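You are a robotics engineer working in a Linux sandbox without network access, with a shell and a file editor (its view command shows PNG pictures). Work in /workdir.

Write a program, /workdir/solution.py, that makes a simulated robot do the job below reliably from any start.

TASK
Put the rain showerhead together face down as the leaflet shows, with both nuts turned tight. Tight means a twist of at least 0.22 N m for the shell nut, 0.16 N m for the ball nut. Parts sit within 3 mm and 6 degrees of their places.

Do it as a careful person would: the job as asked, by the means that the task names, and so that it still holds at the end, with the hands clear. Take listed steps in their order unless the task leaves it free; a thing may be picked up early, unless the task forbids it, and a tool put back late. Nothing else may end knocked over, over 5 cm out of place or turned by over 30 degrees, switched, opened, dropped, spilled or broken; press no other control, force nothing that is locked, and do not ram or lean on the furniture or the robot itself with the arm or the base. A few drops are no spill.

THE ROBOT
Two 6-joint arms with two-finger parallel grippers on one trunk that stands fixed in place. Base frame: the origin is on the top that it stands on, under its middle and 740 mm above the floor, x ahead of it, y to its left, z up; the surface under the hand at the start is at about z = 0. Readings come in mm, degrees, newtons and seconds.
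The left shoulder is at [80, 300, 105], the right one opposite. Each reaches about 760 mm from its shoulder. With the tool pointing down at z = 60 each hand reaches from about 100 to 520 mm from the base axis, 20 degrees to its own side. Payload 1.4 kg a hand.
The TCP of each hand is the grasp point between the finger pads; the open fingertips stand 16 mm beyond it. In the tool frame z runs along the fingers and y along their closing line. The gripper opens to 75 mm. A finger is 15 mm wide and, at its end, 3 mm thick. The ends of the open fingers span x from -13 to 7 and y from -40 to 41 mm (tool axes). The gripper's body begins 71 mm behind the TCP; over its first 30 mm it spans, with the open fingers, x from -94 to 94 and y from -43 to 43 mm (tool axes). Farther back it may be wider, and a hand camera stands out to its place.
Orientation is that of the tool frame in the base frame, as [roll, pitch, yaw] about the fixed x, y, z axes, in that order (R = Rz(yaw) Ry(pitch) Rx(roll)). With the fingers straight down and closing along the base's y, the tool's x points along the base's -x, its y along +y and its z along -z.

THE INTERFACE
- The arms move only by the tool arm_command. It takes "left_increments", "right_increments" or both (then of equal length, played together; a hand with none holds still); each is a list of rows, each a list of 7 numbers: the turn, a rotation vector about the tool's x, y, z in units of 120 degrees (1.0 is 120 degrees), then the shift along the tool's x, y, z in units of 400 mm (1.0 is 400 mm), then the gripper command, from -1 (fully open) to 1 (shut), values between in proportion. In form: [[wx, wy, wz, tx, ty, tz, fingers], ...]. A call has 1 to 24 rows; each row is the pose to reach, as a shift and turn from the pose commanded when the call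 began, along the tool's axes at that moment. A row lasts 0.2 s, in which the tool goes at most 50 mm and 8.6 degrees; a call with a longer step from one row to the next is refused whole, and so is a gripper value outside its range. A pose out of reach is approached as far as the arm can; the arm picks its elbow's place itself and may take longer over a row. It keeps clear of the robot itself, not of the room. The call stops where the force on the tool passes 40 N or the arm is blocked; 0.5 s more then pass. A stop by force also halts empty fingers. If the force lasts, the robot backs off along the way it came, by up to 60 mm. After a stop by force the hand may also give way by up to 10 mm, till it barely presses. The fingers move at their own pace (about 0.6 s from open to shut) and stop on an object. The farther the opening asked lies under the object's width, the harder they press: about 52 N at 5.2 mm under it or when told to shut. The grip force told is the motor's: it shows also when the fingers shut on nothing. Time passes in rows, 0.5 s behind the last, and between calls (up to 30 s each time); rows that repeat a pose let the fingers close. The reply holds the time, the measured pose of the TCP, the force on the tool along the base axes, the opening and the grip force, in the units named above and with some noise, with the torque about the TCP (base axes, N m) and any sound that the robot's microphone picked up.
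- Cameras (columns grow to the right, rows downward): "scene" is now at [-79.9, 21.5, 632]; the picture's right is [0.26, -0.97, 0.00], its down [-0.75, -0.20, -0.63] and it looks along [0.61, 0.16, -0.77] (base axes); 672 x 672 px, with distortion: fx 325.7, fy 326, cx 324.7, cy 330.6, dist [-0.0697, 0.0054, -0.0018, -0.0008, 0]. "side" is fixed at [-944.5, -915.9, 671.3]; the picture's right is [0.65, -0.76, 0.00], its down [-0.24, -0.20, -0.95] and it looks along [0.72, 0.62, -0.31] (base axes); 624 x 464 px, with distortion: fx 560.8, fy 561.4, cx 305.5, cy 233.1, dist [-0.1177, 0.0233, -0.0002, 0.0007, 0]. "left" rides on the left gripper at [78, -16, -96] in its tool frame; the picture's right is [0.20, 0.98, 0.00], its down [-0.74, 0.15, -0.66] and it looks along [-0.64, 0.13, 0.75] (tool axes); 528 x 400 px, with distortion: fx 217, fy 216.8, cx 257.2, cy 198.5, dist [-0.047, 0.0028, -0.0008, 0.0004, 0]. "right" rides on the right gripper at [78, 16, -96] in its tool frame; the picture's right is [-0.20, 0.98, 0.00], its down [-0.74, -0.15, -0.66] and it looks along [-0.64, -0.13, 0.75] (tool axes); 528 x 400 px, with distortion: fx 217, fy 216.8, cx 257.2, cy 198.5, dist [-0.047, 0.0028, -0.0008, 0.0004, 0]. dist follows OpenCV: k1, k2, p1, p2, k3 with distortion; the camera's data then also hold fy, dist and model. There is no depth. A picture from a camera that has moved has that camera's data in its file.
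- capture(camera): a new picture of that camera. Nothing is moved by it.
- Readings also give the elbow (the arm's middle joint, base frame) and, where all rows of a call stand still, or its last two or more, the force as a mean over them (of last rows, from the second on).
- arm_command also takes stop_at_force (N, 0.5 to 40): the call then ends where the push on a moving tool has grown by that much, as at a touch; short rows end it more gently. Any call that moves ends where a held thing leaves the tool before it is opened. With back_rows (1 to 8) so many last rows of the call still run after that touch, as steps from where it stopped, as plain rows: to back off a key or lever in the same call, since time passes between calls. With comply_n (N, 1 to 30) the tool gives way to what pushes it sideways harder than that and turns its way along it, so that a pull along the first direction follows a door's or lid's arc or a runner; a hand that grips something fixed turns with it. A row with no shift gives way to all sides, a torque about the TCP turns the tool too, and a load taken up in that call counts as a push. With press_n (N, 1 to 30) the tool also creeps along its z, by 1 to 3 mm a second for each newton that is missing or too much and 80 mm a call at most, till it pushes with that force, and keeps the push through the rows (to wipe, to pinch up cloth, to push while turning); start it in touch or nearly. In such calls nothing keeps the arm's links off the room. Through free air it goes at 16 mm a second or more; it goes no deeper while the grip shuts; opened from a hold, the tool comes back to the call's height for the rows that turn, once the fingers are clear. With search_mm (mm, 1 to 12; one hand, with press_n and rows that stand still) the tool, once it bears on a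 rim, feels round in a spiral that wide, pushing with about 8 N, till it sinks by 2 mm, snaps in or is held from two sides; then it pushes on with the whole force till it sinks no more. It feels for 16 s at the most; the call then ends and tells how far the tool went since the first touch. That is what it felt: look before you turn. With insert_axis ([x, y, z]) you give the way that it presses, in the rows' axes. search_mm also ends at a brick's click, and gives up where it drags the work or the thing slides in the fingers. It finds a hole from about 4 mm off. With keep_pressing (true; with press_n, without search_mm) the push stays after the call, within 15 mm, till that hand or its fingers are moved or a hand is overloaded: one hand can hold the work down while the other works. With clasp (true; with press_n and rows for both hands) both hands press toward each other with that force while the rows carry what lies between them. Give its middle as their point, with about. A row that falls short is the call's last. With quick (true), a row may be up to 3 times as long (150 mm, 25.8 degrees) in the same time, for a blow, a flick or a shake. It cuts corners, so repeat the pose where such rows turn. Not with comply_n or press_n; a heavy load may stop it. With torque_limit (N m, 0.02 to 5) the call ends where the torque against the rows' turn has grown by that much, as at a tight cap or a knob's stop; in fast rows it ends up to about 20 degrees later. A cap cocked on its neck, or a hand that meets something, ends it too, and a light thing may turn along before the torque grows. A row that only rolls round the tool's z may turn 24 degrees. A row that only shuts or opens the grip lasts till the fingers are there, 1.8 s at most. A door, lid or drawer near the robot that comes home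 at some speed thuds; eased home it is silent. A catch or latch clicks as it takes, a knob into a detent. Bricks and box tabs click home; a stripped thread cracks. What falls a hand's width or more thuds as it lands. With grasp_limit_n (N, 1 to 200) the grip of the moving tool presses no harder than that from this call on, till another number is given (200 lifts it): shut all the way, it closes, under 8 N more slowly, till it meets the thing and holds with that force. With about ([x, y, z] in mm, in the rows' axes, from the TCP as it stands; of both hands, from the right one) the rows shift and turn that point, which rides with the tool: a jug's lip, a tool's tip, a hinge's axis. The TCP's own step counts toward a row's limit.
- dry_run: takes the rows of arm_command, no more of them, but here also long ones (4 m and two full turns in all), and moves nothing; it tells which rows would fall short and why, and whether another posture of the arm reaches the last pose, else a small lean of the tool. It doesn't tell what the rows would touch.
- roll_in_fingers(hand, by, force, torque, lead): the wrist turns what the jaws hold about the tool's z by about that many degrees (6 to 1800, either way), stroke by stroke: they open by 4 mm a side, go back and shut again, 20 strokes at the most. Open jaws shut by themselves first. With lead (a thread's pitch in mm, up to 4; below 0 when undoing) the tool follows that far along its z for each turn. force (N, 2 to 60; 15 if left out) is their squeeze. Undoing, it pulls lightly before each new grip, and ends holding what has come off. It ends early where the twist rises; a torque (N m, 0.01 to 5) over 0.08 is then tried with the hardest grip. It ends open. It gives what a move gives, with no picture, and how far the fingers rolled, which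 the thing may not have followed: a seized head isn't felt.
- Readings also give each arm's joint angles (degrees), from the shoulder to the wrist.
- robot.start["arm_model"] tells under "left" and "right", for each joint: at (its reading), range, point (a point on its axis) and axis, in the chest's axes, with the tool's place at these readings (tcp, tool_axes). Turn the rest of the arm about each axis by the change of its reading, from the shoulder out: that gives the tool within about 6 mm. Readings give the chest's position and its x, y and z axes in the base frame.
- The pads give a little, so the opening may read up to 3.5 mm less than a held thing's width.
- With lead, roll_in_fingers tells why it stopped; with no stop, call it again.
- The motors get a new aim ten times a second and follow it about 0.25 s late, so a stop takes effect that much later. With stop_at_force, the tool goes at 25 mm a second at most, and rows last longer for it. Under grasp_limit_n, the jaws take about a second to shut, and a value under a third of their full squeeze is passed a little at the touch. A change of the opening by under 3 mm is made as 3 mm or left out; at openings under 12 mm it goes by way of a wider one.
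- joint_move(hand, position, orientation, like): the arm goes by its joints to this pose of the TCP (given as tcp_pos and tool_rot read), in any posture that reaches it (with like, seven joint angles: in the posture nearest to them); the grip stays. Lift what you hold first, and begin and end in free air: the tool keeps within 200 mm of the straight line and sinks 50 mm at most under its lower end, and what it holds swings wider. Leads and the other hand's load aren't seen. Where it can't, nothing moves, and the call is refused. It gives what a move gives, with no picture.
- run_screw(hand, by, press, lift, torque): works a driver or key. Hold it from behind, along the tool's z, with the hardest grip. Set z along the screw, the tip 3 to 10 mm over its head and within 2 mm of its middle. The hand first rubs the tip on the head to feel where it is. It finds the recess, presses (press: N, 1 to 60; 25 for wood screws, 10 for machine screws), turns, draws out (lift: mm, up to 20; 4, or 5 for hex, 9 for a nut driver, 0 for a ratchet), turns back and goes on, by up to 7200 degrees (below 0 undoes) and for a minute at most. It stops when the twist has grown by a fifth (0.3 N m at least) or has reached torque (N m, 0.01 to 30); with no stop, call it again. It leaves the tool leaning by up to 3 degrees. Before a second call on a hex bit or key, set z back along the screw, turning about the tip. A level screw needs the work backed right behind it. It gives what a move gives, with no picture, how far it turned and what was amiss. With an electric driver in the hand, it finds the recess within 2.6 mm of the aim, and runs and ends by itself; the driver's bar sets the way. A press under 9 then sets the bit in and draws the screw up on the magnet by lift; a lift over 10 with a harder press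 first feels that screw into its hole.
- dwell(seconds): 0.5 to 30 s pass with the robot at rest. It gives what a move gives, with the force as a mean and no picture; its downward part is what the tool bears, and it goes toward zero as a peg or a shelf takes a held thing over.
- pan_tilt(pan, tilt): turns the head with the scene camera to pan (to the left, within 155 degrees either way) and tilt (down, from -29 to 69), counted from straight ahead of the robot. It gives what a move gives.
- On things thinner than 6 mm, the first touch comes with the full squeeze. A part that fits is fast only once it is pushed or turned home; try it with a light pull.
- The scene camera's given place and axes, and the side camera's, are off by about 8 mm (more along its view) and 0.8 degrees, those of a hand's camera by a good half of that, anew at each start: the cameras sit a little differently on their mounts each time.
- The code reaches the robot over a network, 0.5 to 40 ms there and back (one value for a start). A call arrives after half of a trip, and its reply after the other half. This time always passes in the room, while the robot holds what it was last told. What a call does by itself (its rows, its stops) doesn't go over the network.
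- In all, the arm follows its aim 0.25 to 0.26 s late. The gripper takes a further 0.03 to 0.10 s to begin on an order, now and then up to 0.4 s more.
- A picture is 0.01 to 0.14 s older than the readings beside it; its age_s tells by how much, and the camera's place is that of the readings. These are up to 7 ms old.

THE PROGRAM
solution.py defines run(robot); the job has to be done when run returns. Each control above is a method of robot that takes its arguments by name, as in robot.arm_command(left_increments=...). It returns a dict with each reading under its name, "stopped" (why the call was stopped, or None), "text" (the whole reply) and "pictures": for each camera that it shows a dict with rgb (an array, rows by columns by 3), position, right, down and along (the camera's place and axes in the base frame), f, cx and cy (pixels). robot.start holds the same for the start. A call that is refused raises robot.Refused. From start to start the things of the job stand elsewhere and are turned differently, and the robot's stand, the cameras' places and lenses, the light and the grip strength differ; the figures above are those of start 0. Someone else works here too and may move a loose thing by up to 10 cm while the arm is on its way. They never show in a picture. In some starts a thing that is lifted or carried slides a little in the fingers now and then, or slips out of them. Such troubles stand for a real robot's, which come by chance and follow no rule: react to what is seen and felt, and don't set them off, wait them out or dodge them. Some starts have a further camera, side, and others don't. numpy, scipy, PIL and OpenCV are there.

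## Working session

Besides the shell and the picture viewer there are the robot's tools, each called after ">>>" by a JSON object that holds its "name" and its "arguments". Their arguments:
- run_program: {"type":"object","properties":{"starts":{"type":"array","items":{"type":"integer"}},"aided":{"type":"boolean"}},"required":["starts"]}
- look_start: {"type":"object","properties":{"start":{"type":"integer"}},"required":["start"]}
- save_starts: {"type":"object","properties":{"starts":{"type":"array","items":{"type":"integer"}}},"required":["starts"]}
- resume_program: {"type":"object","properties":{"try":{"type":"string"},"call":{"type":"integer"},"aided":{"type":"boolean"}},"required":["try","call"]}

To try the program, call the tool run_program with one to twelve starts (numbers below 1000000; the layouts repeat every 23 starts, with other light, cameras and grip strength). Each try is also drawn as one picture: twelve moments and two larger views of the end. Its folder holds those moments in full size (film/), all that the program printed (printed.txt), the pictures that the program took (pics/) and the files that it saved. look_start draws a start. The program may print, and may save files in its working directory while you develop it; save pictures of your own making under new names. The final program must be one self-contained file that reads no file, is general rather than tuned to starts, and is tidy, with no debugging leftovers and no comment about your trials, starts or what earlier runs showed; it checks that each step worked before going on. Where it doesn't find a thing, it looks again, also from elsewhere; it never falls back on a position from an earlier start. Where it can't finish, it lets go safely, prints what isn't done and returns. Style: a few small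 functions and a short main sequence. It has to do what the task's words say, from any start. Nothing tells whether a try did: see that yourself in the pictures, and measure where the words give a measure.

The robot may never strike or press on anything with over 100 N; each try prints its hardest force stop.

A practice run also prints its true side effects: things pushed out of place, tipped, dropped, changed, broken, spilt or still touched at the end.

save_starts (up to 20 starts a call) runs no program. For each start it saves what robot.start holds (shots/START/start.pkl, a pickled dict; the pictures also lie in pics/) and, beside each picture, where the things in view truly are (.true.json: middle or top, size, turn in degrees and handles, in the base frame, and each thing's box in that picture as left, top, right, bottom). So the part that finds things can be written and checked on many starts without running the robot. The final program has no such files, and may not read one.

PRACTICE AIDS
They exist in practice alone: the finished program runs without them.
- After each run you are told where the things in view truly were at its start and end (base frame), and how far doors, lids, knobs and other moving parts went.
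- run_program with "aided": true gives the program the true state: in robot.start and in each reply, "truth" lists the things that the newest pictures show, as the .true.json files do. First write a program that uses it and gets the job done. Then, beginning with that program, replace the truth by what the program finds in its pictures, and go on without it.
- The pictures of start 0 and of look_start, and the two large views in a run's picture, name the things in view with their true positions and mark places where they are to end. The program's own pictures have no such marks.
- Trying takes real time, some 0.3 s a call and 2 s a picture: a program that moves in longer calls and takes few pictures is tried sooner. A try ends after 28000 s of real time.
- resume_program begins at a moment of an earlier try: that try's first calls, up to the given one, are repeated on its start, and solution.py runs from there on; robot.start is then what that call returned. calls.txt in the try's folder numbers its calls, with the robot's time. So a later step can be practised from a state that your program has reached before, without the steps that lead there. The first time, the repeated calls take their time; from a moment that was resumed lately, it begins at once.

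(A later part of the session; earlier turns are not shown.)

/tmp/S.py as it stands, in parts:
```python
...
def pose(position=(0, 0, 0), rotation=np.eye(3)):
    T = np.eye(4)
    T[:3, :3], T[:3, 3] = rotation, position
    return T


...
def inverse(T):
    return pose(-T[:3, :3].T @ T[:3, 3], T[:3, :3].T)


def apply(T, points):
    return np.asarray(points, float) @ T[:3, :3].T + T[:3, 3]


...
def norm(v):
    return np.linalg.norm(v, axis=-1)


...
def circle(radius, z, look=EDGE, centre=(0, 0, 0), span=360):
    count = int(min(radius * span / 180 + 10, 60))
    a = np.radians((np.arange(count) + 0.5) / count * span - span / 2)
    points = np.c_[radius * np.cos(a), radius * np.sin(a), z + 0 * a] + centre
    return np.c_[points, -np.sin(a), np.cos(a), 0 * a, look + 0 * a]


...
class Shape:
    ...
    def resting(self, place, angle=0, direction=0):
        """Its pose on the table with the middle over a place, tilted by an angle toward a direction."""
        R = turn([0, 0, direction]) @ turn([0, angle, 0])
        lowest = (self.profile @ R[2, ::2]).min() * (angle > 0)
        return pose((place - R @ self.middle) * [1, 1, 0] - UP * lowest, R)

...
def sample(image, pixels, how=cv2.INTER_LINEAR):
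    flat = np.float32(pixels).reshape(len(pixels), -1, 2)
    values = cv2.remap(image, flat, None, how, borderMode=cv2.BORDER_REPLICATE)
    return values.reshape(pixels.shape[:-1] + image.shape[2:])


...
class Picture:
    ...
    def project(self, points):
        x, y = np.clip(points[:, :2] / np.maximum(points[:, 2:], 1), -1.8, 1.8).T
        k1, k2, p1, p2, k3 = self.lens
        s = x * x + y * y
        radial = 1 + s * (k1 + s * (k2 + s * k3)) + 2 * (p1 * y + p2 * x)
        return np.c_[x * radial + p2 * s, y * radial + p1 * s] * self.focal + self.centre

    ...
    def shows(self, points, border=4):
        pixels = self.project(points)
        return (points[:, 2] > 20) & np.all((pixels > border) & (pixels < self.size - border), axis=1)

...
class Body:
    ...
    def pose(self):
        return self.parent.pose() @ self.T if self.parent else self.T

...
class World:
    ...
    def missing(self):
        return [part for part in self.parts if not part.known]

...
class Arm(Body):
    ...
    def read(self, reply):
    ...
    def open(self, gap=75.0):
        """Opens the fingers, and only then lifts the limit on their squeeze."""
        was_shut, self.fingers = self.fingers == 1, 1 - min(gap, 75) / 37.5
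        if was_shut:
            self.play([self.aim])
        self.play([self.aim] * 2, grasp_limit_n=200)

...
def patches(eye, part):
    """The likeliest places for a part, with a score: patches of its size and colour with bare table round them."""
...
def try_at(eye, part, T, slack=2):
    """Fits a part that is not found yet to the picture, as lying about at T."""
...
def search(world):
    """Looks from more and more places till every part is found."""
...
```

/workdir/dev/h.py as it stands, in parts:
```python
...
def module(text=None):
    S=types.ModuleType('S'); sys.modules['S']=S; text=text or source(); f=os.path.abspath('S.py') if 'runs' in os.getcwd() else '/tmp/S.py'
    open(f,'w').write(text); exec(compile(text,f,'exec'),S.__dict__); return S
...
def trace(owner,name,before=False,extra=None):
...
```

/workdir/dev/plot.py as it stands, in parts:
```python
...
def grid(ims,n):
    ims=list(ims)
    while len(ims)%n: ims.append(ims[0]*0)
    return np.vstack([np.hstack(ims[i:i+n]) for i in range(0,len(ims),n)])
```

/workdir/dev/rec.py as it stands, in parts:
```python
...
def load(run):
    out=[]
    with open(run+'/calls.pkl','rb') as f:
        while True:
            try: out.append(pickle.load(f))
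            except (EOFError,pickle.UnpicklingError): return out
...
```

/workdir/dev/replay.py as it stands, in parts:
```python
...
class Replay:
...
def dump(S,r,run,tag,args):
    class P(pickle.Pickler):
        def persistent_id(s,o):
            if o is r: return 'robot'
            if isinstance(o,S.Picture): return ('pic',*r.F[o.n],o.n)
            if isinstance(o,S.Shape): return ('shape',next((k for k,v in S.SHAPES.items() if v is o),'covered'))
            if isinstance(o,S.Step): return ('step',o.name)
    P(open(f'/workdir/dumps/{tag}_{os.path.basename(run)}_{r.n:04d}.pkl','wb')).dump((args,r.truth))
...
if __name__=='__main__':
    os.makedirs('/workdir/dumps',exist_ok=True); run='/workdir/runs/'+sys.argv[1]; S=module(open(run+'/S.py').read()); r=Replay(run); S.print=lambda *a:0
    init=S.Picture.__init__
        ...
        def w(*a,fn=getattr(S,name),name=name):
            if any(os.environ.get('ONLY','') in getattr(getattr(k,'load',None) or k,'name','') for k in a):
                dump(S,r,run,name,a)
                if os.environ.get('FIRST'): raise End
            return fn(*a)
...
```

```bash
cd /workdir/dev && cat > dn.py <<'E'
"why a part is not discovered: dn.py RUN_startS name nmax"
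from replay import *
from plot import grid
run='/workdir/runs/'+sys.argv[1]; name=sys.argv[2]; S=module(open(run+'/S.py').read() if not os.environ.get('NEW') else None); r=Replay(run); S.print=lambda *a:0
disc=S.discover; ims=[]
def d(eye):
    p=next((p for p in eye.world.missing() if p.name==name),None)
    if r.n>int(sys.argv[3]) or not p: raise End
    t=[t for t in r.truth if t['name']==name]
    if t:
        c=np.array(t[0]['centre'],float); pic=eye.picture; P=S.apply(S.inverse(eye.camera.pose()),S.circle(p.shape.radius*.5,4)[:,:3]+c*[1,1,0])
        if pic.shows(P).mean()>.7:
            px=pic.project(P); hsv=cv2.cvtColor(S.sample(pic.soft,px[None]),cv2.COLOR_RGB2HSV)[0]; f=S.try_at(eye,p,p.shape.resting(c))
            print(r.n,getattr(eye,'hand','S'),'level',round(float(pic.level)),'hsv',np.median(hsv,0)*[1,100,1],'patch',[(round(float(s),2),int(S.norm(pl-c))) for s,pl in S.patches(eye,p)],f and (round(f.agreement,2),round(float(f.colour),2),len(f.marks)))
            ims.append(cv2.resize(cv2.imread(r.F[r.n][0]),(400,340)))
    disc(eye)
S.discover=d
try: S.run(r)
except End: pass
if ims: cv2.imwrite(f'/workdir/m{sys.argv[4]}.png',grid(ims[:4],4))
E
python dn.py 053_start1001 "spreader disc" 75 1; python dn.py 053_start1002 "spreader disc" 75 2; python -c "
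import cv2,numpy as np
cv2.imwrite('/workdir/m1.png',np.vstack([cv2.imread(f'/workdir/m{i}.png') for i in (1,2)]))"
```

```text
14 S level 68 hsv [ 39.7   4.3 162.2] patch [(0.53, 13)] (np.float64(0.88), 0.81, 69)
16 S level 69 hsv [ 38.5   4.4 170.5] patch [(0.34, 452)] None
21 left level 51 hsv [ 34.9   4.4 160.7] patch [(0.45, 353), (0.34, 448)] (np.float64(0.61), 1.0, 66)
23 left level 54 hsv [ 35.6   4.1 155. ] patch [(0.39, 813), (0.28, 261)] (np.float64(0.72), 0.65, 39)
27 left level 55 hsv [ 33.8   4.5 170. ] patch [(0.42, 267), (0.31, 338)] (np.float64(0.68), 1.0, 61)
36 right level 60 hsv [ 32.6   3.1 157. ] patch [(0.52, 339), (0.45, 541)] None
42 S level 66 hsv [ 40.2   4.2 161.3] patch [] (np.float64(0.52), 1.0, 23)
44 S level 69 hsv [ 38.    4.5 168.2] patch [(0.35, 432)] (np.float64(0.85), 1.0, 14)
49 left level 54 hsv [ 31.8   5.6 170.7] patch [(0.53, 263), (0.29, 334)] (np.float64(0.83), 0.5, 30)
51 S level 69 hsv [ 37.1   4.7 176.9] patch [] (np.float64(0.94), 0.82, 47)
56 S level 70 hsv [ 38.    4.8 176.4] patch [] (np.float64(0.83), 0.76, 65)
59 left level 41 hsv [ 33.2   3.5 156.9] patch [(0.64, 492)] (np.float64(0.76), 1.0, 29)
61 S level 69 hsv [ 37.6   5.1 175.6] patch [] (np.float64(1.0), 0.77, 51)
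64 left level 43 hsv [ 32.8   3.7 162.6] patch [(0.27, 316)] (np.float64(0.76), 1.0, 60)
66 S level 68 hsv [32.7  3.6 44.2] patch [(0.35, 461)] None
71 S level 69 hsv [ 38.4   4.5 176.9] patch [(0.38, 544)] (np.float64(1.0), 0.8, 52)
14 S level 76 hsv [ 39.4   4.4 224.3] patch [(0.52, 7), (0.4, 1112)] (np.float64(0.97), 0.94, 147)
16 S level 78 hsv [31.4  4.5 54.1] patch [(0.34, 487)] None
27 left level 73 hsv [ 33.8   5.1 246.2] patch [(0.3, 519)] (np.float64(0.86), 1.0, 53)
36 right level 72 hsv [32.6  6.4 37.7] patch [(0.54, 509), (0.44, 677), (0.34, 725)] None
42 S level 75 hsv [ 39.8   4.8 229.9] patch [(0.39, 1106)] (np.float64(0.59), 1.0, 37)
44 S level 77 hsv [37.   5.4 78. ] patch [(0.34, 404)] None
49 left level 81 hsv [285.3   2.4 255.9] patch [(0.48, 415), (0.28, 510)] (np.float64(0.85), 1.0, 59)
51 S level 76 hsv [34.   4.4 58.5] patch [] None
54 left level 79 hsv [ 34.6   5.9 239.7] patch [(0.5, 422)] (np.float64(0.71), 1.0, 69)
56 S level 77 hsv [23.   2.8 75.5] patch [] None
59 left level 65 hsv [ 39.7   3.8 235.8] patch [] (np.float64(0.96), 1.0, 54)
61 S level 77 hsv [21.2  2.5 79.9] patch [] None
66 S level 76 hsv [ 37.8   5.4 218.2] patch [(0.34, 425)] None
71 S level 78 hsv [ 26.9   3.2 130.3] patch [(0.39, 584)] None
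```

View /workdir/m1.png

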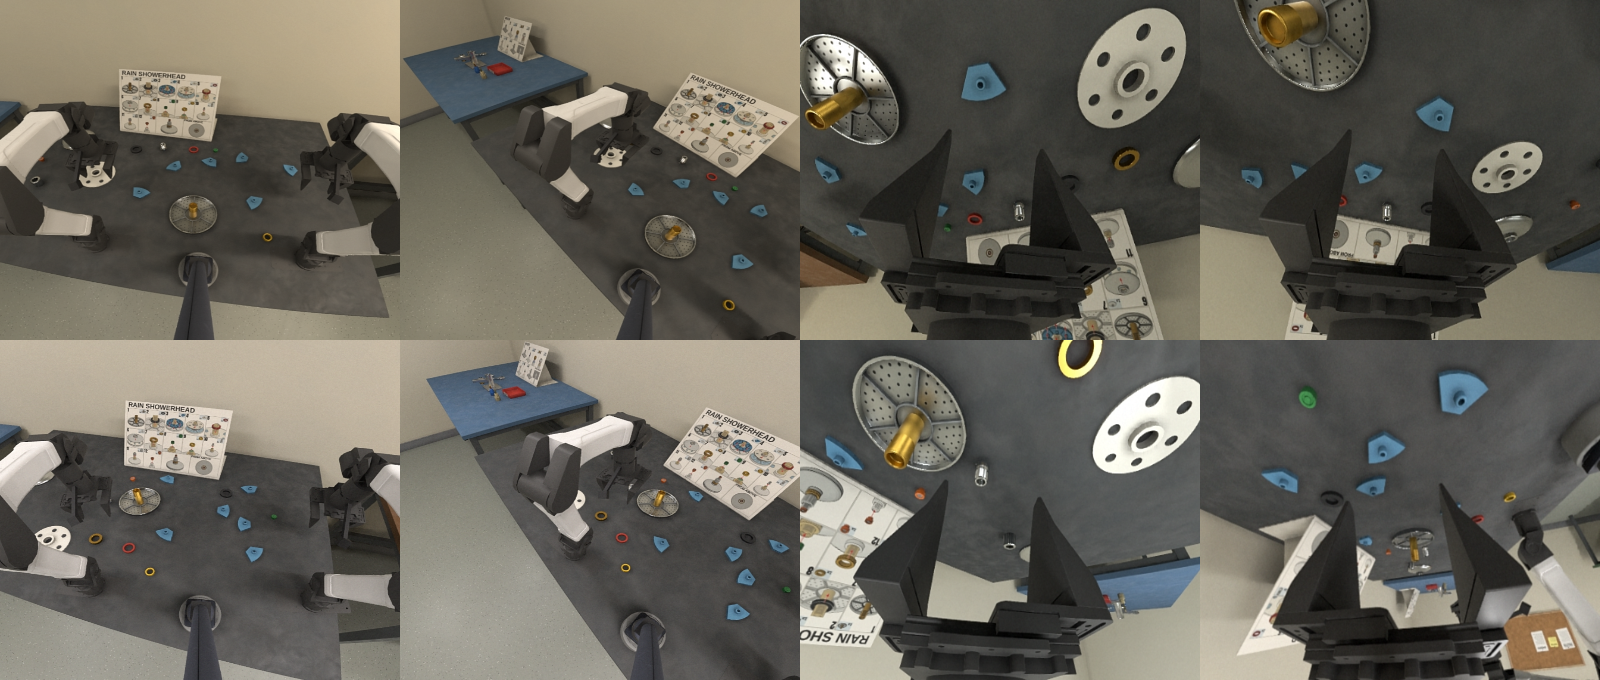

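```bash
cd /workdir/dev && for s in 1001 1002; do grep "FOUND back shell\|FOUND spreader\|bashel" ../runs/053_start$s/trace.txt | sed 's/  */ /g' | awk '{o=$1; for(i=2;i<=NF;i++) if ($i ~ /bashel/) o=o" "$4" "$i; if ($3=="FOUND") print; else print o}' | head -14 | cut -c1-140; done
python - <<'E'
import glob,re,numpy as np
for d in sorted(glob.glob('/workdir/runs/04[5-8]_start*')+glob.glob('/workdir/runs/05[1-3]_start*')):
    for l in open(d+'/trace.txt'):
        m=re.search(r'FOUND (.*): est \[(.*)\] tilt (.*) true \[(.*)\]',l)
        if m:
            e=np.array(m.group(2).split(),float); t=np.array(m.group(4).split(),float)
            if np.linalg.norm(e-t)>32: print(d[14:],' '.join(l.split())[:130])
E
```

```text
 14 12 FOUND back shell: est [336.6 413.8 17.1] tilt 0.0 true [549 572 17] y1 t0
21 L #bashel:0.27/5
23 L #bashel:0.34/40
27 L #bashel:0.30/4
49 L #bashel:0.35/24
54 L #bashel:0.27/5
59 L #bashel:0.30/48
64 L #bashel:0.20/16
69 L #bashel:0.27/9
79 L #bashel:0.33/44
84 L #bashel:0.27/1
89 L #bashel:0.26/3
93 L #bashel:0.31/42
101 L #bashel:0.31/3
 14 12 FOUND back shell: est [189.7 498.1 17.1] tilt 0.0 true [553 727 17] y141 t0
23 L #bashel:0.49/48
27 L #bashel:0.23/3
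49 L #bashel:0.20/6
54 L #bashel:0.29/10
59 L #bashel:0.22/27
80 L #bashel:0.07/2
85 L #bashel:0.25/7
94 L #bashel:0.44/44
102 L #bashel:0.17/3
225 L #bashel:0.28/4
230 L #bashel:0.30/6
235 L #bashel:0.23/28
256 L #bashel:0.07/2
046_start37 12 12 FOUND ball joint: est [759.8 231.9 19.3] tilt 0.0 true [629 438 20] y-111 t0
047_start26 46 66 FOUND ball joint: est [193.2 974.9 19.3] tilt 0.0 true [611 242 20] y-147 t0
048_start42 1067 1076 FOUND spreader disc: est [415.8 365.9 6.9] tilt 0.2 true [400 340 19] y121 t10
048_start46 898 1049 FOUND ball joint: est [ 553. -498.1 19.3] tilt 0.0 true [523 520 20] y118 t0
051_start4 239 311 FOUND ball joint: est [573.4 374.7 11.8] tilt 95.0 true [476 259 12] y-77 t95
052_start71 21 23 FOUND nozzle pad: est [ 445.6 -374.8 9.7] tilt 0.0 true [ 448 -426 10] y-6 t0
053_start1000 333 438 FOUND ball joint: est [542.8 160.3 11.8] tilt 95.0 true [ 371 -172 12] y11 t95
053_start1000 965 1226 FOUND ball joint: est [163.3 98.5 11.8] tilt 95.0 true [ 371 -172 12] y11 t95
053_start1001 14 12 FOUND back shell: est [336.6 413.8 17.1] tilt 0.0 true [549 572 17] y1 t0
053_start1002 14 12 FOUND back shell: est [189.7 498.1 17.1] tilt 0.0 true [553 727 17] y141 t0
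053_start1003 742 993 FOUND ball joint: est [706.4 243.9 11.8] tilt 95.0 true [634 440 12] y58 t95
```

```bash
cd /workdir/dev; cat > miss.py <<'E'
"matches of known parts in scans: miss.py RUN_startS.."
from replay import *
out=[]
for name in sys.argv[2:]:
    run='/workdir/runs/'+name; S=module(open(run+'/S.py').read()); r=Replay(run); S.print=lambda *a:0
    ob=S.World.observe; ma=S.World.match; ms=[]
    def m(w,*a):
        f=ma(w,*a); f and ms.append((a[2],f)); return f
    def o(w,pic,cam,*a):
        ms.clear(); s=ob(w,pic,cam,*a)
        if w.table is not None or r.n>110: raise End
        for p,f in ms: out.append((name,r.n,getattr(cam.parent,'hand','S'),p.name,w.parts.index(p),bool(f.good),f.agreement,float(f.colour),len(f.marks),len(p.shape.marks),S.norm(f.T[:3,3]),len(s)))
        return s
    S.World.match=m; S.World.observe=o
    try: S.run(r)
    except End: pass
pickle.dump(out,open(sys.argv[1],'wb'))
E
(python miss.py /tmp/ms1.pkl $(cd ../runs; ls -d 052_start* 051_start*) & python miss.py /tmp/ms2.pkl $(cd ../runs; ls -d 053_start* 048_start*); wait) 2>&1 | tail -3; python - <<'E'
import pickle,collections
O=pickle.load(open('/tmp/ms1.pkl','rb'))+pickle.load(open('/tmp/ms2.pkl','rb')); print(len(O))
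for o in O:
    if not o[5] and o[8]>0.45*o[9] and 'start100' not in o[0]: print(*[round(x,2) if isinstance(x,float) else x for x in o])
E
```

```text
4133
051_start5 32 right flow limiter 12 False 0.43 0.97 51 54 278.51 5
051_start8 16 S inlet strainer 16 False 0.45 1.0 80 124 815.82 9
051_start9 21 left inlet strainer 16 False 0.77 0.96 85 124 357.6 1
051_start9 21 left stem seal 9 False 0.28 0.61 131 168 378.37 1
051_start9 21 left nozzle pad 4 False 0.37 0.83 88 97 278.17 1
051_start9 21 left nozzle pad 6 False 0.31 1.0 90 97 427.75 1
051_start9 21 left nozzle pad 3 False 0.37 0.9 81 97 426.45 1
051_start9 21 left nozzle pad 2 False 0.42 0.96 83 97 512.64 1
052_start26 32 right flow limiter 12 False 0.84 0.98 50 54 419.16 4
052_start26 32 right nozzle pad 7 False 0.87 1.0 80 97 254.2 4
052_start26 32 right nozzle pad 6 False 0.83 1.0 90 97 289.43 4
052_start70 36 right face plate 0 False 0.35 1.0 393 461 435.3 8
052_start71 25 left inlet strainer 16 False 0.72 1.0 87 124 410.81 1
052_start71 25 left back shell 10 False 0.8 1.0 194 200 310.93 1
052_start71 25 left spreader disc 8 False 0.9 0.84 371 442 311.49 1
052_start71 27 left ball nut 15 False 0.34 1.0 119 120 284.81 0
052_start71 27 left back shell 10 False 0.35 1.0 125 200 303.16 0
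052_start71 32 right nozzle pad 4 False 0.27 0.59 89 97 354.18 6
052_start71 38 right nozzle pad 4 False 0.24 0.6 81 97 319.18 8
052_start72 25 left ball joint 14 False 0.41 1.0 94 83 411.27 5
048_start49 32 right flow limiter 12 False 0.95 0.99 50 54 427.79 4
048_start49 32 right nozzle pad 6 False 0.81 1.0 90 97 297.76 4
048_start49 34 right flow limiter 12 False 0.94 0.98 51 54 453.3 6
048_start52 32 right flow limiter 12 False 0.84 1.0 51 54 323.07 8
053_start73 32 right flow limiter 12 False 0.47 1.0 50 54 285.66 9
053_start75 21 left flow limiter 12 False 0.89 0.97 50 54 446.63 8
053_start75 21 left ball seat 13 False 0.91 1.0 83 126 506.46 8
053_start78 21 left shell nut 11 False 0.51 1.0 104 174 372.61 7
```

```bash
cd /workdir && wc -l src/*.py && ls dev bak | head -120
```

```text
  147 src/a_geometry.py
  216 src/b_shapes.py
  131 src/c_vision.py
  214 src/d_world.py
  339 src/e_arm.py
  225 src/f_survey.py
  346 src/g_handling.py
  433 src/h_assembly.py
 2051 total
bak:
src_041
src_044
src_045
src_046
src_047
src_048
src_050
src_051
src_052

dev:
T
__pycache__
backdrops.pkl
base.py
bd.py
bd2.py
bias.py
bias2.py
build.py
cal1.py
cal2.py
cal3.py
cal4.py
cal_0.pkl
cal_1.pkl
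cal_10.pkl
cal_22.pkl
cal_3.pkl
cal_5.pkl
cal_8.pkl
ck.txt
collect.py
crops.py
d1.py
d2.py
d3.py
dips.py
dn.py
dots.py
drops.py
ed.py
ex2.py
exd.py
exv.py
fake.py
fine.py
fip.py
fip2.py
fip3.py
fr2.py
fr3.py
frp.py
full.py
geo.py
grips.pkl
h.py
jneg.py
jr.py
kin.py
last.sh
lays.py
lead.py
lie.py
lie2.py
lie3.py
lie4.py
lim.py
lk.py
miss.py
mix.py
mot.py
mounts.py
moved.py
mv.py
neg.py
obs.py
ov.py
plan.py
plan2.py
plot.py
probe.pkl
probe2.pkl
probe2.py
pulse.npy
r71.py
raw.py
rec.py
refeed.py
replay.py
see.py
selfc.py
sm.py
spin.py
sq.py
sq2.py
sv.py
tex.py
tilt.py
tops.py
tops2.py
v1.py
ws.py
x1.py
x2.py
x3.py
x4.py
x5.py
```

```bash
cd /workdir && cat src/a_geometry.py src/b_shapes.py
```

```text
"""Puts the rain showerhead together, face down, in the leaflet's order."""
from collections import namedtuple
from contextlib import suppress
from itertools import product
from types import SimpleNamespace

import cv2
import numpy as np
from scipy import ndimage
from scipy.linalg import block_diag
from scipy.spatial import ConvexHull
from scipy.spatial.transform import Rotation

# ---------------------------------------------------------------- geometry
# Lengths are in mm, angles in degrees, poses are 4 x 4 matrices.

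UP = np.array([0.0, 0.0, 1.0])
ANY = 1e3    # a length or an angle so large that it sets no limit


def pose(position=(0, 0, 0), rotation=np.eye(3)):
    T = np.eye(4)
    T[:3, :3], T[:3, 3] = rotation, position
    return T


def turn(vector):
    return cv2.Rodrigues(np.radians(np.asarray(vector, float)))[0]


def turn_vector(rotation):
    return Rotation.from_matrix(rotation).as_rotvec(degrees=True)


def inverse(T):
    return pose(-T[:3, :3].T @ T[:3, 3], T[:3, :3].T)


def apply(T, points):
    return np.asarray(points, float) @ T[:3, :3].T + T[:3, 3]


def upright(position, yaw=0.0):
    return pose(position, turn([0, 0, yaw]))


def raised(T, height):
    return pose([0, 0, height]) @ T


def nudged(T, change):
    """T shifted by change[:3] and turned by change[3:], both in its own axes."""
    return T @ pose(change[:3], turn(change[3:]))


def difference(A, B):
    """The change that nudges A onto B."""
    D = inverse(A) @ B
    return np.r_[D[:3, 3], turn_vector(D[:3, :3])]


def tilt(T):
    return np.degrees(np.arccos(np.clip(T[2, 2], -1, 1)))


def bearing(vector):
    return np.degrees(np.arctan2(vector[1], vector[0]))


def heading(angle):
    return np.array([np.cos(np.radians(angle)), np.sin(np.radians(angle)), 0.0])


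def wrap(angle, period=360.0):
    return (angle + period / 2) % period - period / 2


def norm(v):
    return np.linalg.norm(v, axis=-1)


def unit(v):
    return v / np.maximum(norm(v), 1e-9)[..., None]


# -------------------------------------------------------------- kinematics
# Joints: swing, shoulder, elbow, wrist pitch, wrist yaw, roll. Poses count from the arm's foot.

BASES = {"left": np.array([60.0, 300.0, 0.0]), "right": np.array([60.0, -300.0, 0.0])}
SHOULDER = np.array([20.0, 0.0, 105.0])
UPPER_ARM = np.array([0.0, 0.0, 264.0])
FOREARM = np.array([-60.0, 0.0, 245.0])
WRIST = np.array([0.0, 0.0, 74.0])
HAND = np.array([44.0, 0.0, 166.3])
JOINT_LOW = np.array([-145.0, -85.0, 3.0, -87.5, -86.0, -117.5])
JOINT_HIGH = np.array([145.0, 115.0, 172.0, 87.5, 86.0, 117.5])


def chain(q):
    """The shoulder, elbow, two wrist points and TCP, and the tool's rotation."""
    swing = turn([0, 0, q[0]])
    points = [swing @ SHOULDER]
    for link, pitch in zip((UPPER_ARM, FOREARM, WRIST), np.cumsum(q[1:4])):
        R = swing @ turn([0, pitch, 0])
        points.append(points[-1] + R @ link)
    R = R @ turn([q[4], 0, 0]) @ turn([0, 0, q[5]])
    return np.array(points + [points[-1] + R @ HAND]), R


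def forward(q):
    points, R = chain(q)
    return pose(points[-1], R)


def joints_for(T):
    """Joint angles for a tool pose; beyond reach the elbow comes out under its limit."""
    centre = T[:3, 3] - T[:3, :3] @ HAND
    swing = bearing(centre)
    M = turn([0, 0, -swing]) @ T[:3, :3]
    pitch = np.degrees(np.arctan2(M[0, 2], M[2, 2])) % 360
    yaw = -np.degrees(np.arcsin(np.clip(M[1, 2], -1, 1)))
    roll = np.degrees(np.arctan2(M[1, 0], M[1, 1]))
    x, _, z = turn([0, 0, -swing]) @ centre - turn([0, pitch, 0]) @ WRIST - SHOULDER
    a, b = norm(UPPER_ARM), norm(FOREARM)
    bend = np.arccos(np.clip((x * x + z * z - a * a - b * b) / (2 * a * b), -1, 1))
    shoulder = np.degrees(np.arctan2(x, z) - np.arctan2(b * np.sin(bend), a + b * np.cos(bend)))
    elbow = np.degrees(bend - np.arctan2(FOREARM[0], FOREARM[2]))
    return np.array([swing, shoulder, elbow, pitch - shoulder - elbow, yaw, roll])


def spare_travel(q):
    return min((q - JOINT_LOW).min(), (JOINT_HIGH - q).min())


def gravity_torques(q):
    """About what the arm's weight puts on each joint, in N m."""
    points, R = chain(np.r_[0, q[1:]])
    centres = np.vstack([(points[:3] + points[1:4]) / 2, points[3] + R @ [10, 0, 70]])
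    weights = np.array([0.0128, 0.0098, 0.0059, 0.0088])
    x, y = (centres[3] - points[3])[:2] * weights[3]
    pitching = [weights[k:] @ (centres[k:, 0] - points[k, 0]) for k in range(3)]
    return np.array([0, *pitching, -y * np.cos(np.radians(q[1:4].sum())), R[:, 2] @ [-y, x, 0]])


def pointing(position, facing, lean=0.0):
    """A tool pose with the fingers down, leaning forward along the bearing that its camera faces."""
    return pose(position, turn([0, 0, facing]) @ turn([0, 180 - lean, 0]))
from a_geometry import *

# ------------------------------------------------------------------ shapes
# A mark is a short piece of something visible: its point, its direction and its look.

EDGE, BRIGHT_LINE, DARK_LINE = 0, 1, 2


def circle(radius, z, look=EDGE, centre=(0, 0, 0), span=360):
    count = int(min(radius * span / 180 + 10, 60))
    a = np.radians((np.arange(count) + 0.5) / count * span - span / 2)
    points = np.c_[radius * np.cos(a), radius * np.sin(a), z + 0 * a] + centre
    return np.c_[points, -np.sin(a), np.cos(a), 0 * a, look + 0 * a]


def stroke(start, end, count, look=EDGE):
    start, end = np.array([start, end], float)
    points = start + np.outer((np.arange(count) + 0.5) / count, end - start)
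    return np.c_[points, np.tile([*unit(end - start), look], (count, 1))]


def dot(radius, angle, z):
    point = heading(angle) * radius + UP * z
    return np.vstack([stroke(point - axis, point + axis, 1, DARK_LINE) for axis in np.eye(3)[:2]])


def mirrored(*marks):
    return np.vstack([np.vstack(marks) * [1, side, 1, 1, side, 1, 1] for side in (1, -1)])


def sixfold(*marks):
    m = np.vstack(marks)
    turns = [turn([0, 0, 60 * k]) for k in range(6)]
    return np.vstack([np.c_[m[:, :3] @ R, m[:, 3:6] @ R, m[:, 6]] for R in turns])


class Block:
    """A convex solid."""

    def __init__(self, corners):
        self.corners = np.array(corners, float)
        self.planes = np.unique(ConvexHull(self.corners).equations.round(4), axis=0)

    def hides(self, points, eye, margin=2.0):
        near, far = (p @ self.planes[:, :3].T + self.planes[:, 3] - margin for p in (points, eye))
        crossing = near / (near - far + 1e-9)
        enters = np.where(near > far, crossing, 0).max(1, initial=0)
        return enters < np.where(near > far, 1, crossing).min(1, initial=1)


class Balls:
    """A solid made of balls (x, y, z, radius)."""

    def __init__(self, balls):
        self.balls = balls

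    def hides(self, points, eye):
        balls = self.balls[norm(self.balls[:, :3] - eye) > 190]
        centres, rays = balls[:, :3] - eye, unit(points - eye)
        along = np.clip(rays @ centres.T, 0, norm(points - eye)[:, None])
        return np.any(norm(along[..., None] * rays[:, None] - centres) < balls[:, 3], axis=1)


class Shape:
    """A turned part, from its profile of (radius, height), with the origin under its middle.

    Its marks are the profile's corners unless others are given; fine ones show only from near by.
    """

    def __init__(self, profile, colour=None, marks=None, extra=(), fine=(), slab=None, period=0):
        self.profile = np.array(profile, float)
        self.colour, self.fine, self.slab, self.period = colour, fine, slab, period
        corners = [circle(r, z) for r, z in profile if r > 0]
        self.marks = np.vstack([*(marks or corners), *extra])
        self.radius = max(norm(self.marks[:, :2]).max(), self.profile[:, 0].max())
        self.height = self.profile[:, 1].max()
        self.tiers = [(self.radius, min(self.height, 13)), *[(r, z) for r, z in profile if z > 13]]
        self.middle = UP * self.height / 2
        self.extent = np.hypot(self.radius, self.height / 2)
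        section = np.zeros((320, 320), np.uint8)
        cv2.fillPoly(section, [np.int32(self.profile * 4 + [0, 4])], 1)
        self.section = cv2.erode(section, np.ones((3, 3))) > 0
        steps = np.diff(self.profile, axis=0)
        self.walls = np.array([[*(start + step * (k + 0.5) / count), *unit(step[::-1] * [1, -1])]
                               for start, step in zip(self.profile, steps)
                               for count in [int(norm(step) / 3.14) + 1] for k in range(count)])
        self.points = self.surface()

    def hides(self, points, eye):
        hidden = self.slab.hides(points, eye, -0.3) if self.slab else np.zeros(len(points), bool)
        rays = unit(eye - points)
        along = np.sum((self.middle - points) * rays, axis=1)
        half = np.sqrt(np.maximum(self.extent ** 2 + along ** 2 - norm(self.middle - points) ** 2, 0))
        near = (half > 0) & (along + half > 0)
        steps = np.linspace(np.maximum(along - half, 0.7), along + half, int(self.extent * 0.6) + 12).T[near]
        x, y, z = np.moveaxis(points[near, None] + steps[..., None] * rays[near, None], 2, 0)
        cells = np.clip([z * 4 + 4.5, np.sqrt(x * x + y * y) * 4 + 0.5], 0, 319).astype(int)
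        hidden[near] |= self.section[tuple(cells)].any(1)
        return hidden

    def outline(self, eye):
        """The marks, and the lines along which the outer walls turn away from the eye."""
        r, z, out, up = self.walls[self.walls[:, 2] > 0.1].T
        cosine = (out * r + up * (z - eye[2])) / (out * norm(eye[:2]) + 1e-9)
        marks = [self.marks, *(self.fine if norm(eye) < 220 else ())]
        for side in (1, -1):
            a = np.arctan2(eye[1], eye[0]) + side * np.arccos(np.clip(cosine, -1, 1))
            points = np.c_[r * np.cos(a), r * np.sin(a), z]
            along = unit(np.cross(np.c_[out * np.cos(a), out * np.sin(a), up], points - eye))
            marks.append(np.c_[points, along, EDGE + 0 * a][np.abs(cosine) < 1])
        return np.vstack(marks)

    def resting(self, place, angle=0, direction=0):
        """Its pose on the table with the middle over a place, tilted by an angle toward a direction."""
        R = turn([0, 0, direction]) @ turn([0, angle, 0])
        lowest = (self.profile @ R[2, ::2]).min() * (angle > 0)
        return pose((place - R @ self.middle) * [1, 1, 0] - UP * lowest, R)

    def surface(self):
        points = np.vstack([circle(r, z)[::3, :3] for r, z in self.walls[:, :2]])
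        if self.slab:
            top = self.slab.corners[self.slab.corners[:, 2] > 0]
            points = np.vstack([points[::3], top * [0.5, 0.5, 1], top * [0.85, 0.85, 1]])
        return points[::len(points) // 120 + 1]


def ring(inner, outer, bottom, top, colour):
    return Shape([(inner, bottom), (outer, bottom), (outer, top), (inner, top)], colour)


def face_plate(covered=False):
    rows = [(35, 11), (46, 17), (56, 7), (56, 20), (65, 10), (65, 21)]
    sector = sixfold(mirrored(*[dot(r, angle, 3.3) for r, angle in rows]), dot(46, 0, 3.3), dot(65, 0, 3.3),
                     stroke(heading(30) * 30 + UP * 8.6, heading(30) * 68 + UP * 8.6, 6, BRIGHT_LINE))
    face = [sector, circle(73.7, 12.9, BRIGHT_LINE), circle(26.3, 8.9, BRIGHT_LINE), circle(13, 3.3), circle(13, 46.1)]
    profile = [(0, 0), (75, 0), (75, 13), (72, 13), (72, 3), (13, 3), (13, 76), (10, 76), (10, 70), (0, 70)]
    return Shape(profile, marks=[circle(12.5, 75.6), circle(10.1, 75.5)], extra=face * (not covered), period=60 * (not covered))


def nozzle_pad():
    """The origin is under the boss and x points to the plate's rim."""
    inner, outer = np.array([-19.8, 13.4, 0]), np.array([13, 32.5, 0])
    marks = [circle(3.8, 19.5)]
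    for z in (0.8, 8.4):
        arc = circle(70, z, centre=(-47.7, 0, 0), span=54)[::2]
        marks += [arc, mirrored(stroke(inner + UP * z, outer + UP * z, 9),
                                stroke(inner + UP * z, inner * [1, 0, 0] + UP * z, 3))]
    plan = np.vstack([arc[:, :3] * [1, 1, 0], inner, outer, inner * [1, -1, 0], outer * [1, -1, 0]])
    slab = Block(np.vstack([plan + UP * 0.8, plan + UP * 8.4]))
    return Shape([(3, 8), (6.2, 8), (6.2, 18), (3.8, 19.5)], "blue", marks, slab=slab, period=360)


def spreader_disc():
    holes = sixfold(circle(7.9, 4.3, centre=(48, 0, 0)))
    profile = [(13.5, 1.4), (69.0, 1.4), (69.0, 4.0), (19.8, 4.0), (19.8, 14.1), (13.5, 14.1)]
    return Shape(profile, "white", extra=[holes], period=60)


def back_shell():
    dome = [(21 + 54 * k, 23.4 - (23.4 - 5.0) * k ** 2.6) for k in np.linspace(1, 0, 19)]
    profile = [(72, 0), (75, 0), *dome, (21, 34.3), (13.3, 34.3), (13.3, 20)]
    return Shape(profile, marks=[circle(75.1, 5.0), circle(21, 23.4), circle(21, 34.3), circle(13.3, 34.3)])


def flow_limiter():
    groove = [circle(6.1, 11.6), circle(3.0, 11.6)]
    return Shape([(0, 0.5), (8.9, 0.5), (8.9, 11.2), (0, 11.2)], "green", fine=groove)


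def ball_joint():
    ball = [(12.3 * np.sin(a), 8.3 - 12.3 * np.cos(a)) for a in np.radians(np.arange(48, 141, 13))]
    profile = [(0, 0), *ball, (8, 20.6), (10.2, 20.6), (10.2, 38), (7.0, 38.6), (7.0, 30), (0, 30)]
    return Shape(profile, marks=[circle(10.2, 20.6), circle(9.7, 38.6), circle(7.0, 38.6)])


def ball_nut():
    profile = [(14, 0), (17.4, 0), (17.4, 31), (11.0, 31.8), (11.0, 29), (14, 29)]
    return Shape(profile, marks=[circle(17.4, -0.2), circle(17.3, 30.9), circle(11.0, 31.8)], fine=[circle(14.8, -0.2)])


SHAPES = {
    "face plate": face_plate(),
    "jet ring": ring(13.6, 23.9, 0.4, 8.3, "black"),
    "nozzle pad": nozzle_pad(),
    "spreader disc": spreader_disc(),
    "stem seal": ring(13.5, 18.9, 0.7, 7.6, "red"),
    "back shell": back_shell(),
    "shell nut": ring(13.4, 20.9, 0.5, 10.3, "brass"),
    "flow limiter": flow_limiter(),
    "ball seat": ring(9.4, 12.8, 0.3, 9.2, "yellow"),
    "ball joint": ball_joint(),
    "ball nut": ball_nut(),
    "inlet strainer": Shape([(0, 0.6), (6.3, 0.6), (6.3, 7.9), (9.5, 7.9), (9.5, 15.3), (6.0, 15.3), (0, 15.3)], "orange"),
}
# The plate's ribs hide what lies lower between them, and its inner rim drowns the edges next to it.
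RIBS = Shape([(13, 0), (72, 0), (72, 9), (28, 9), (28, 16), (24.2, 14.5), (24.2, 9), (13, 9)])

# The gripper in the tool frame; a finger's y counts from its inner face.
FINGER = np.array([(x, y, z) for z, back, front, thick in
                   [(16, -5, 6, 3), (6, -16, 6, 4), (-42, -55, 7, 20), (-64, -94, 7, 22)]
                   for x in (back, front) for y in (0, thick)])
FINGERS = {side: Block(FINGER * [1, side, 1]) for side in (1, -1)}
FINGER_EDGES = np.vstack([stroke((5.7, 3.5, 12.3), (6.1, 7.6, -12), 10), stroke((6.1, 7.6, -12), (6.4, 14.9, -30), 8),
                          stroke((-16.5, 0.6, 6), (-33.6, 0.6, -20), 10), stroke((5.7, 1.3, 15.6), (5.7, 2.3, 15.6), 3)])
PALM = Block([(x, y, z) for x in (-85, -5) for y in (-45, 45) for z in (-55, -90)])
TIP = np.array([0.0, 0.0, 16.0])


def gripper_balls(gap, camera_side):
    """Balls (x, y, z, radius) that cover the fingers, the palm, the wrist and the camera."""
    finger = [(0, 2, 11, 5), (-4, 3, 0, 9), (-3, 5, -16, 10), (-20, 5, -16, 10), (-6, 9, -35, 14),
              (-35, 2, -21, 3), (-43, 2, -31, 3), (-52, 2, -42, 3),
              (-32, 9, -35, 14), (-6, 10, -55, 15), (-32, 10, -55, 15), (-58, 10, -55, 15), (-82, 10, -66, 15)]
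    fingers = [(x, side * (y + gap / 2), z, r) for x, y, z, r in finger for side in (1, -1)]
    return np.array(fingers + [(-44, 0, -100, 45), (-44, 0, -160, 45), (15, 0, -120, 15), (45, 0, -115, 18),
                               (87, 16 * camera_side, -106, 23)])
```

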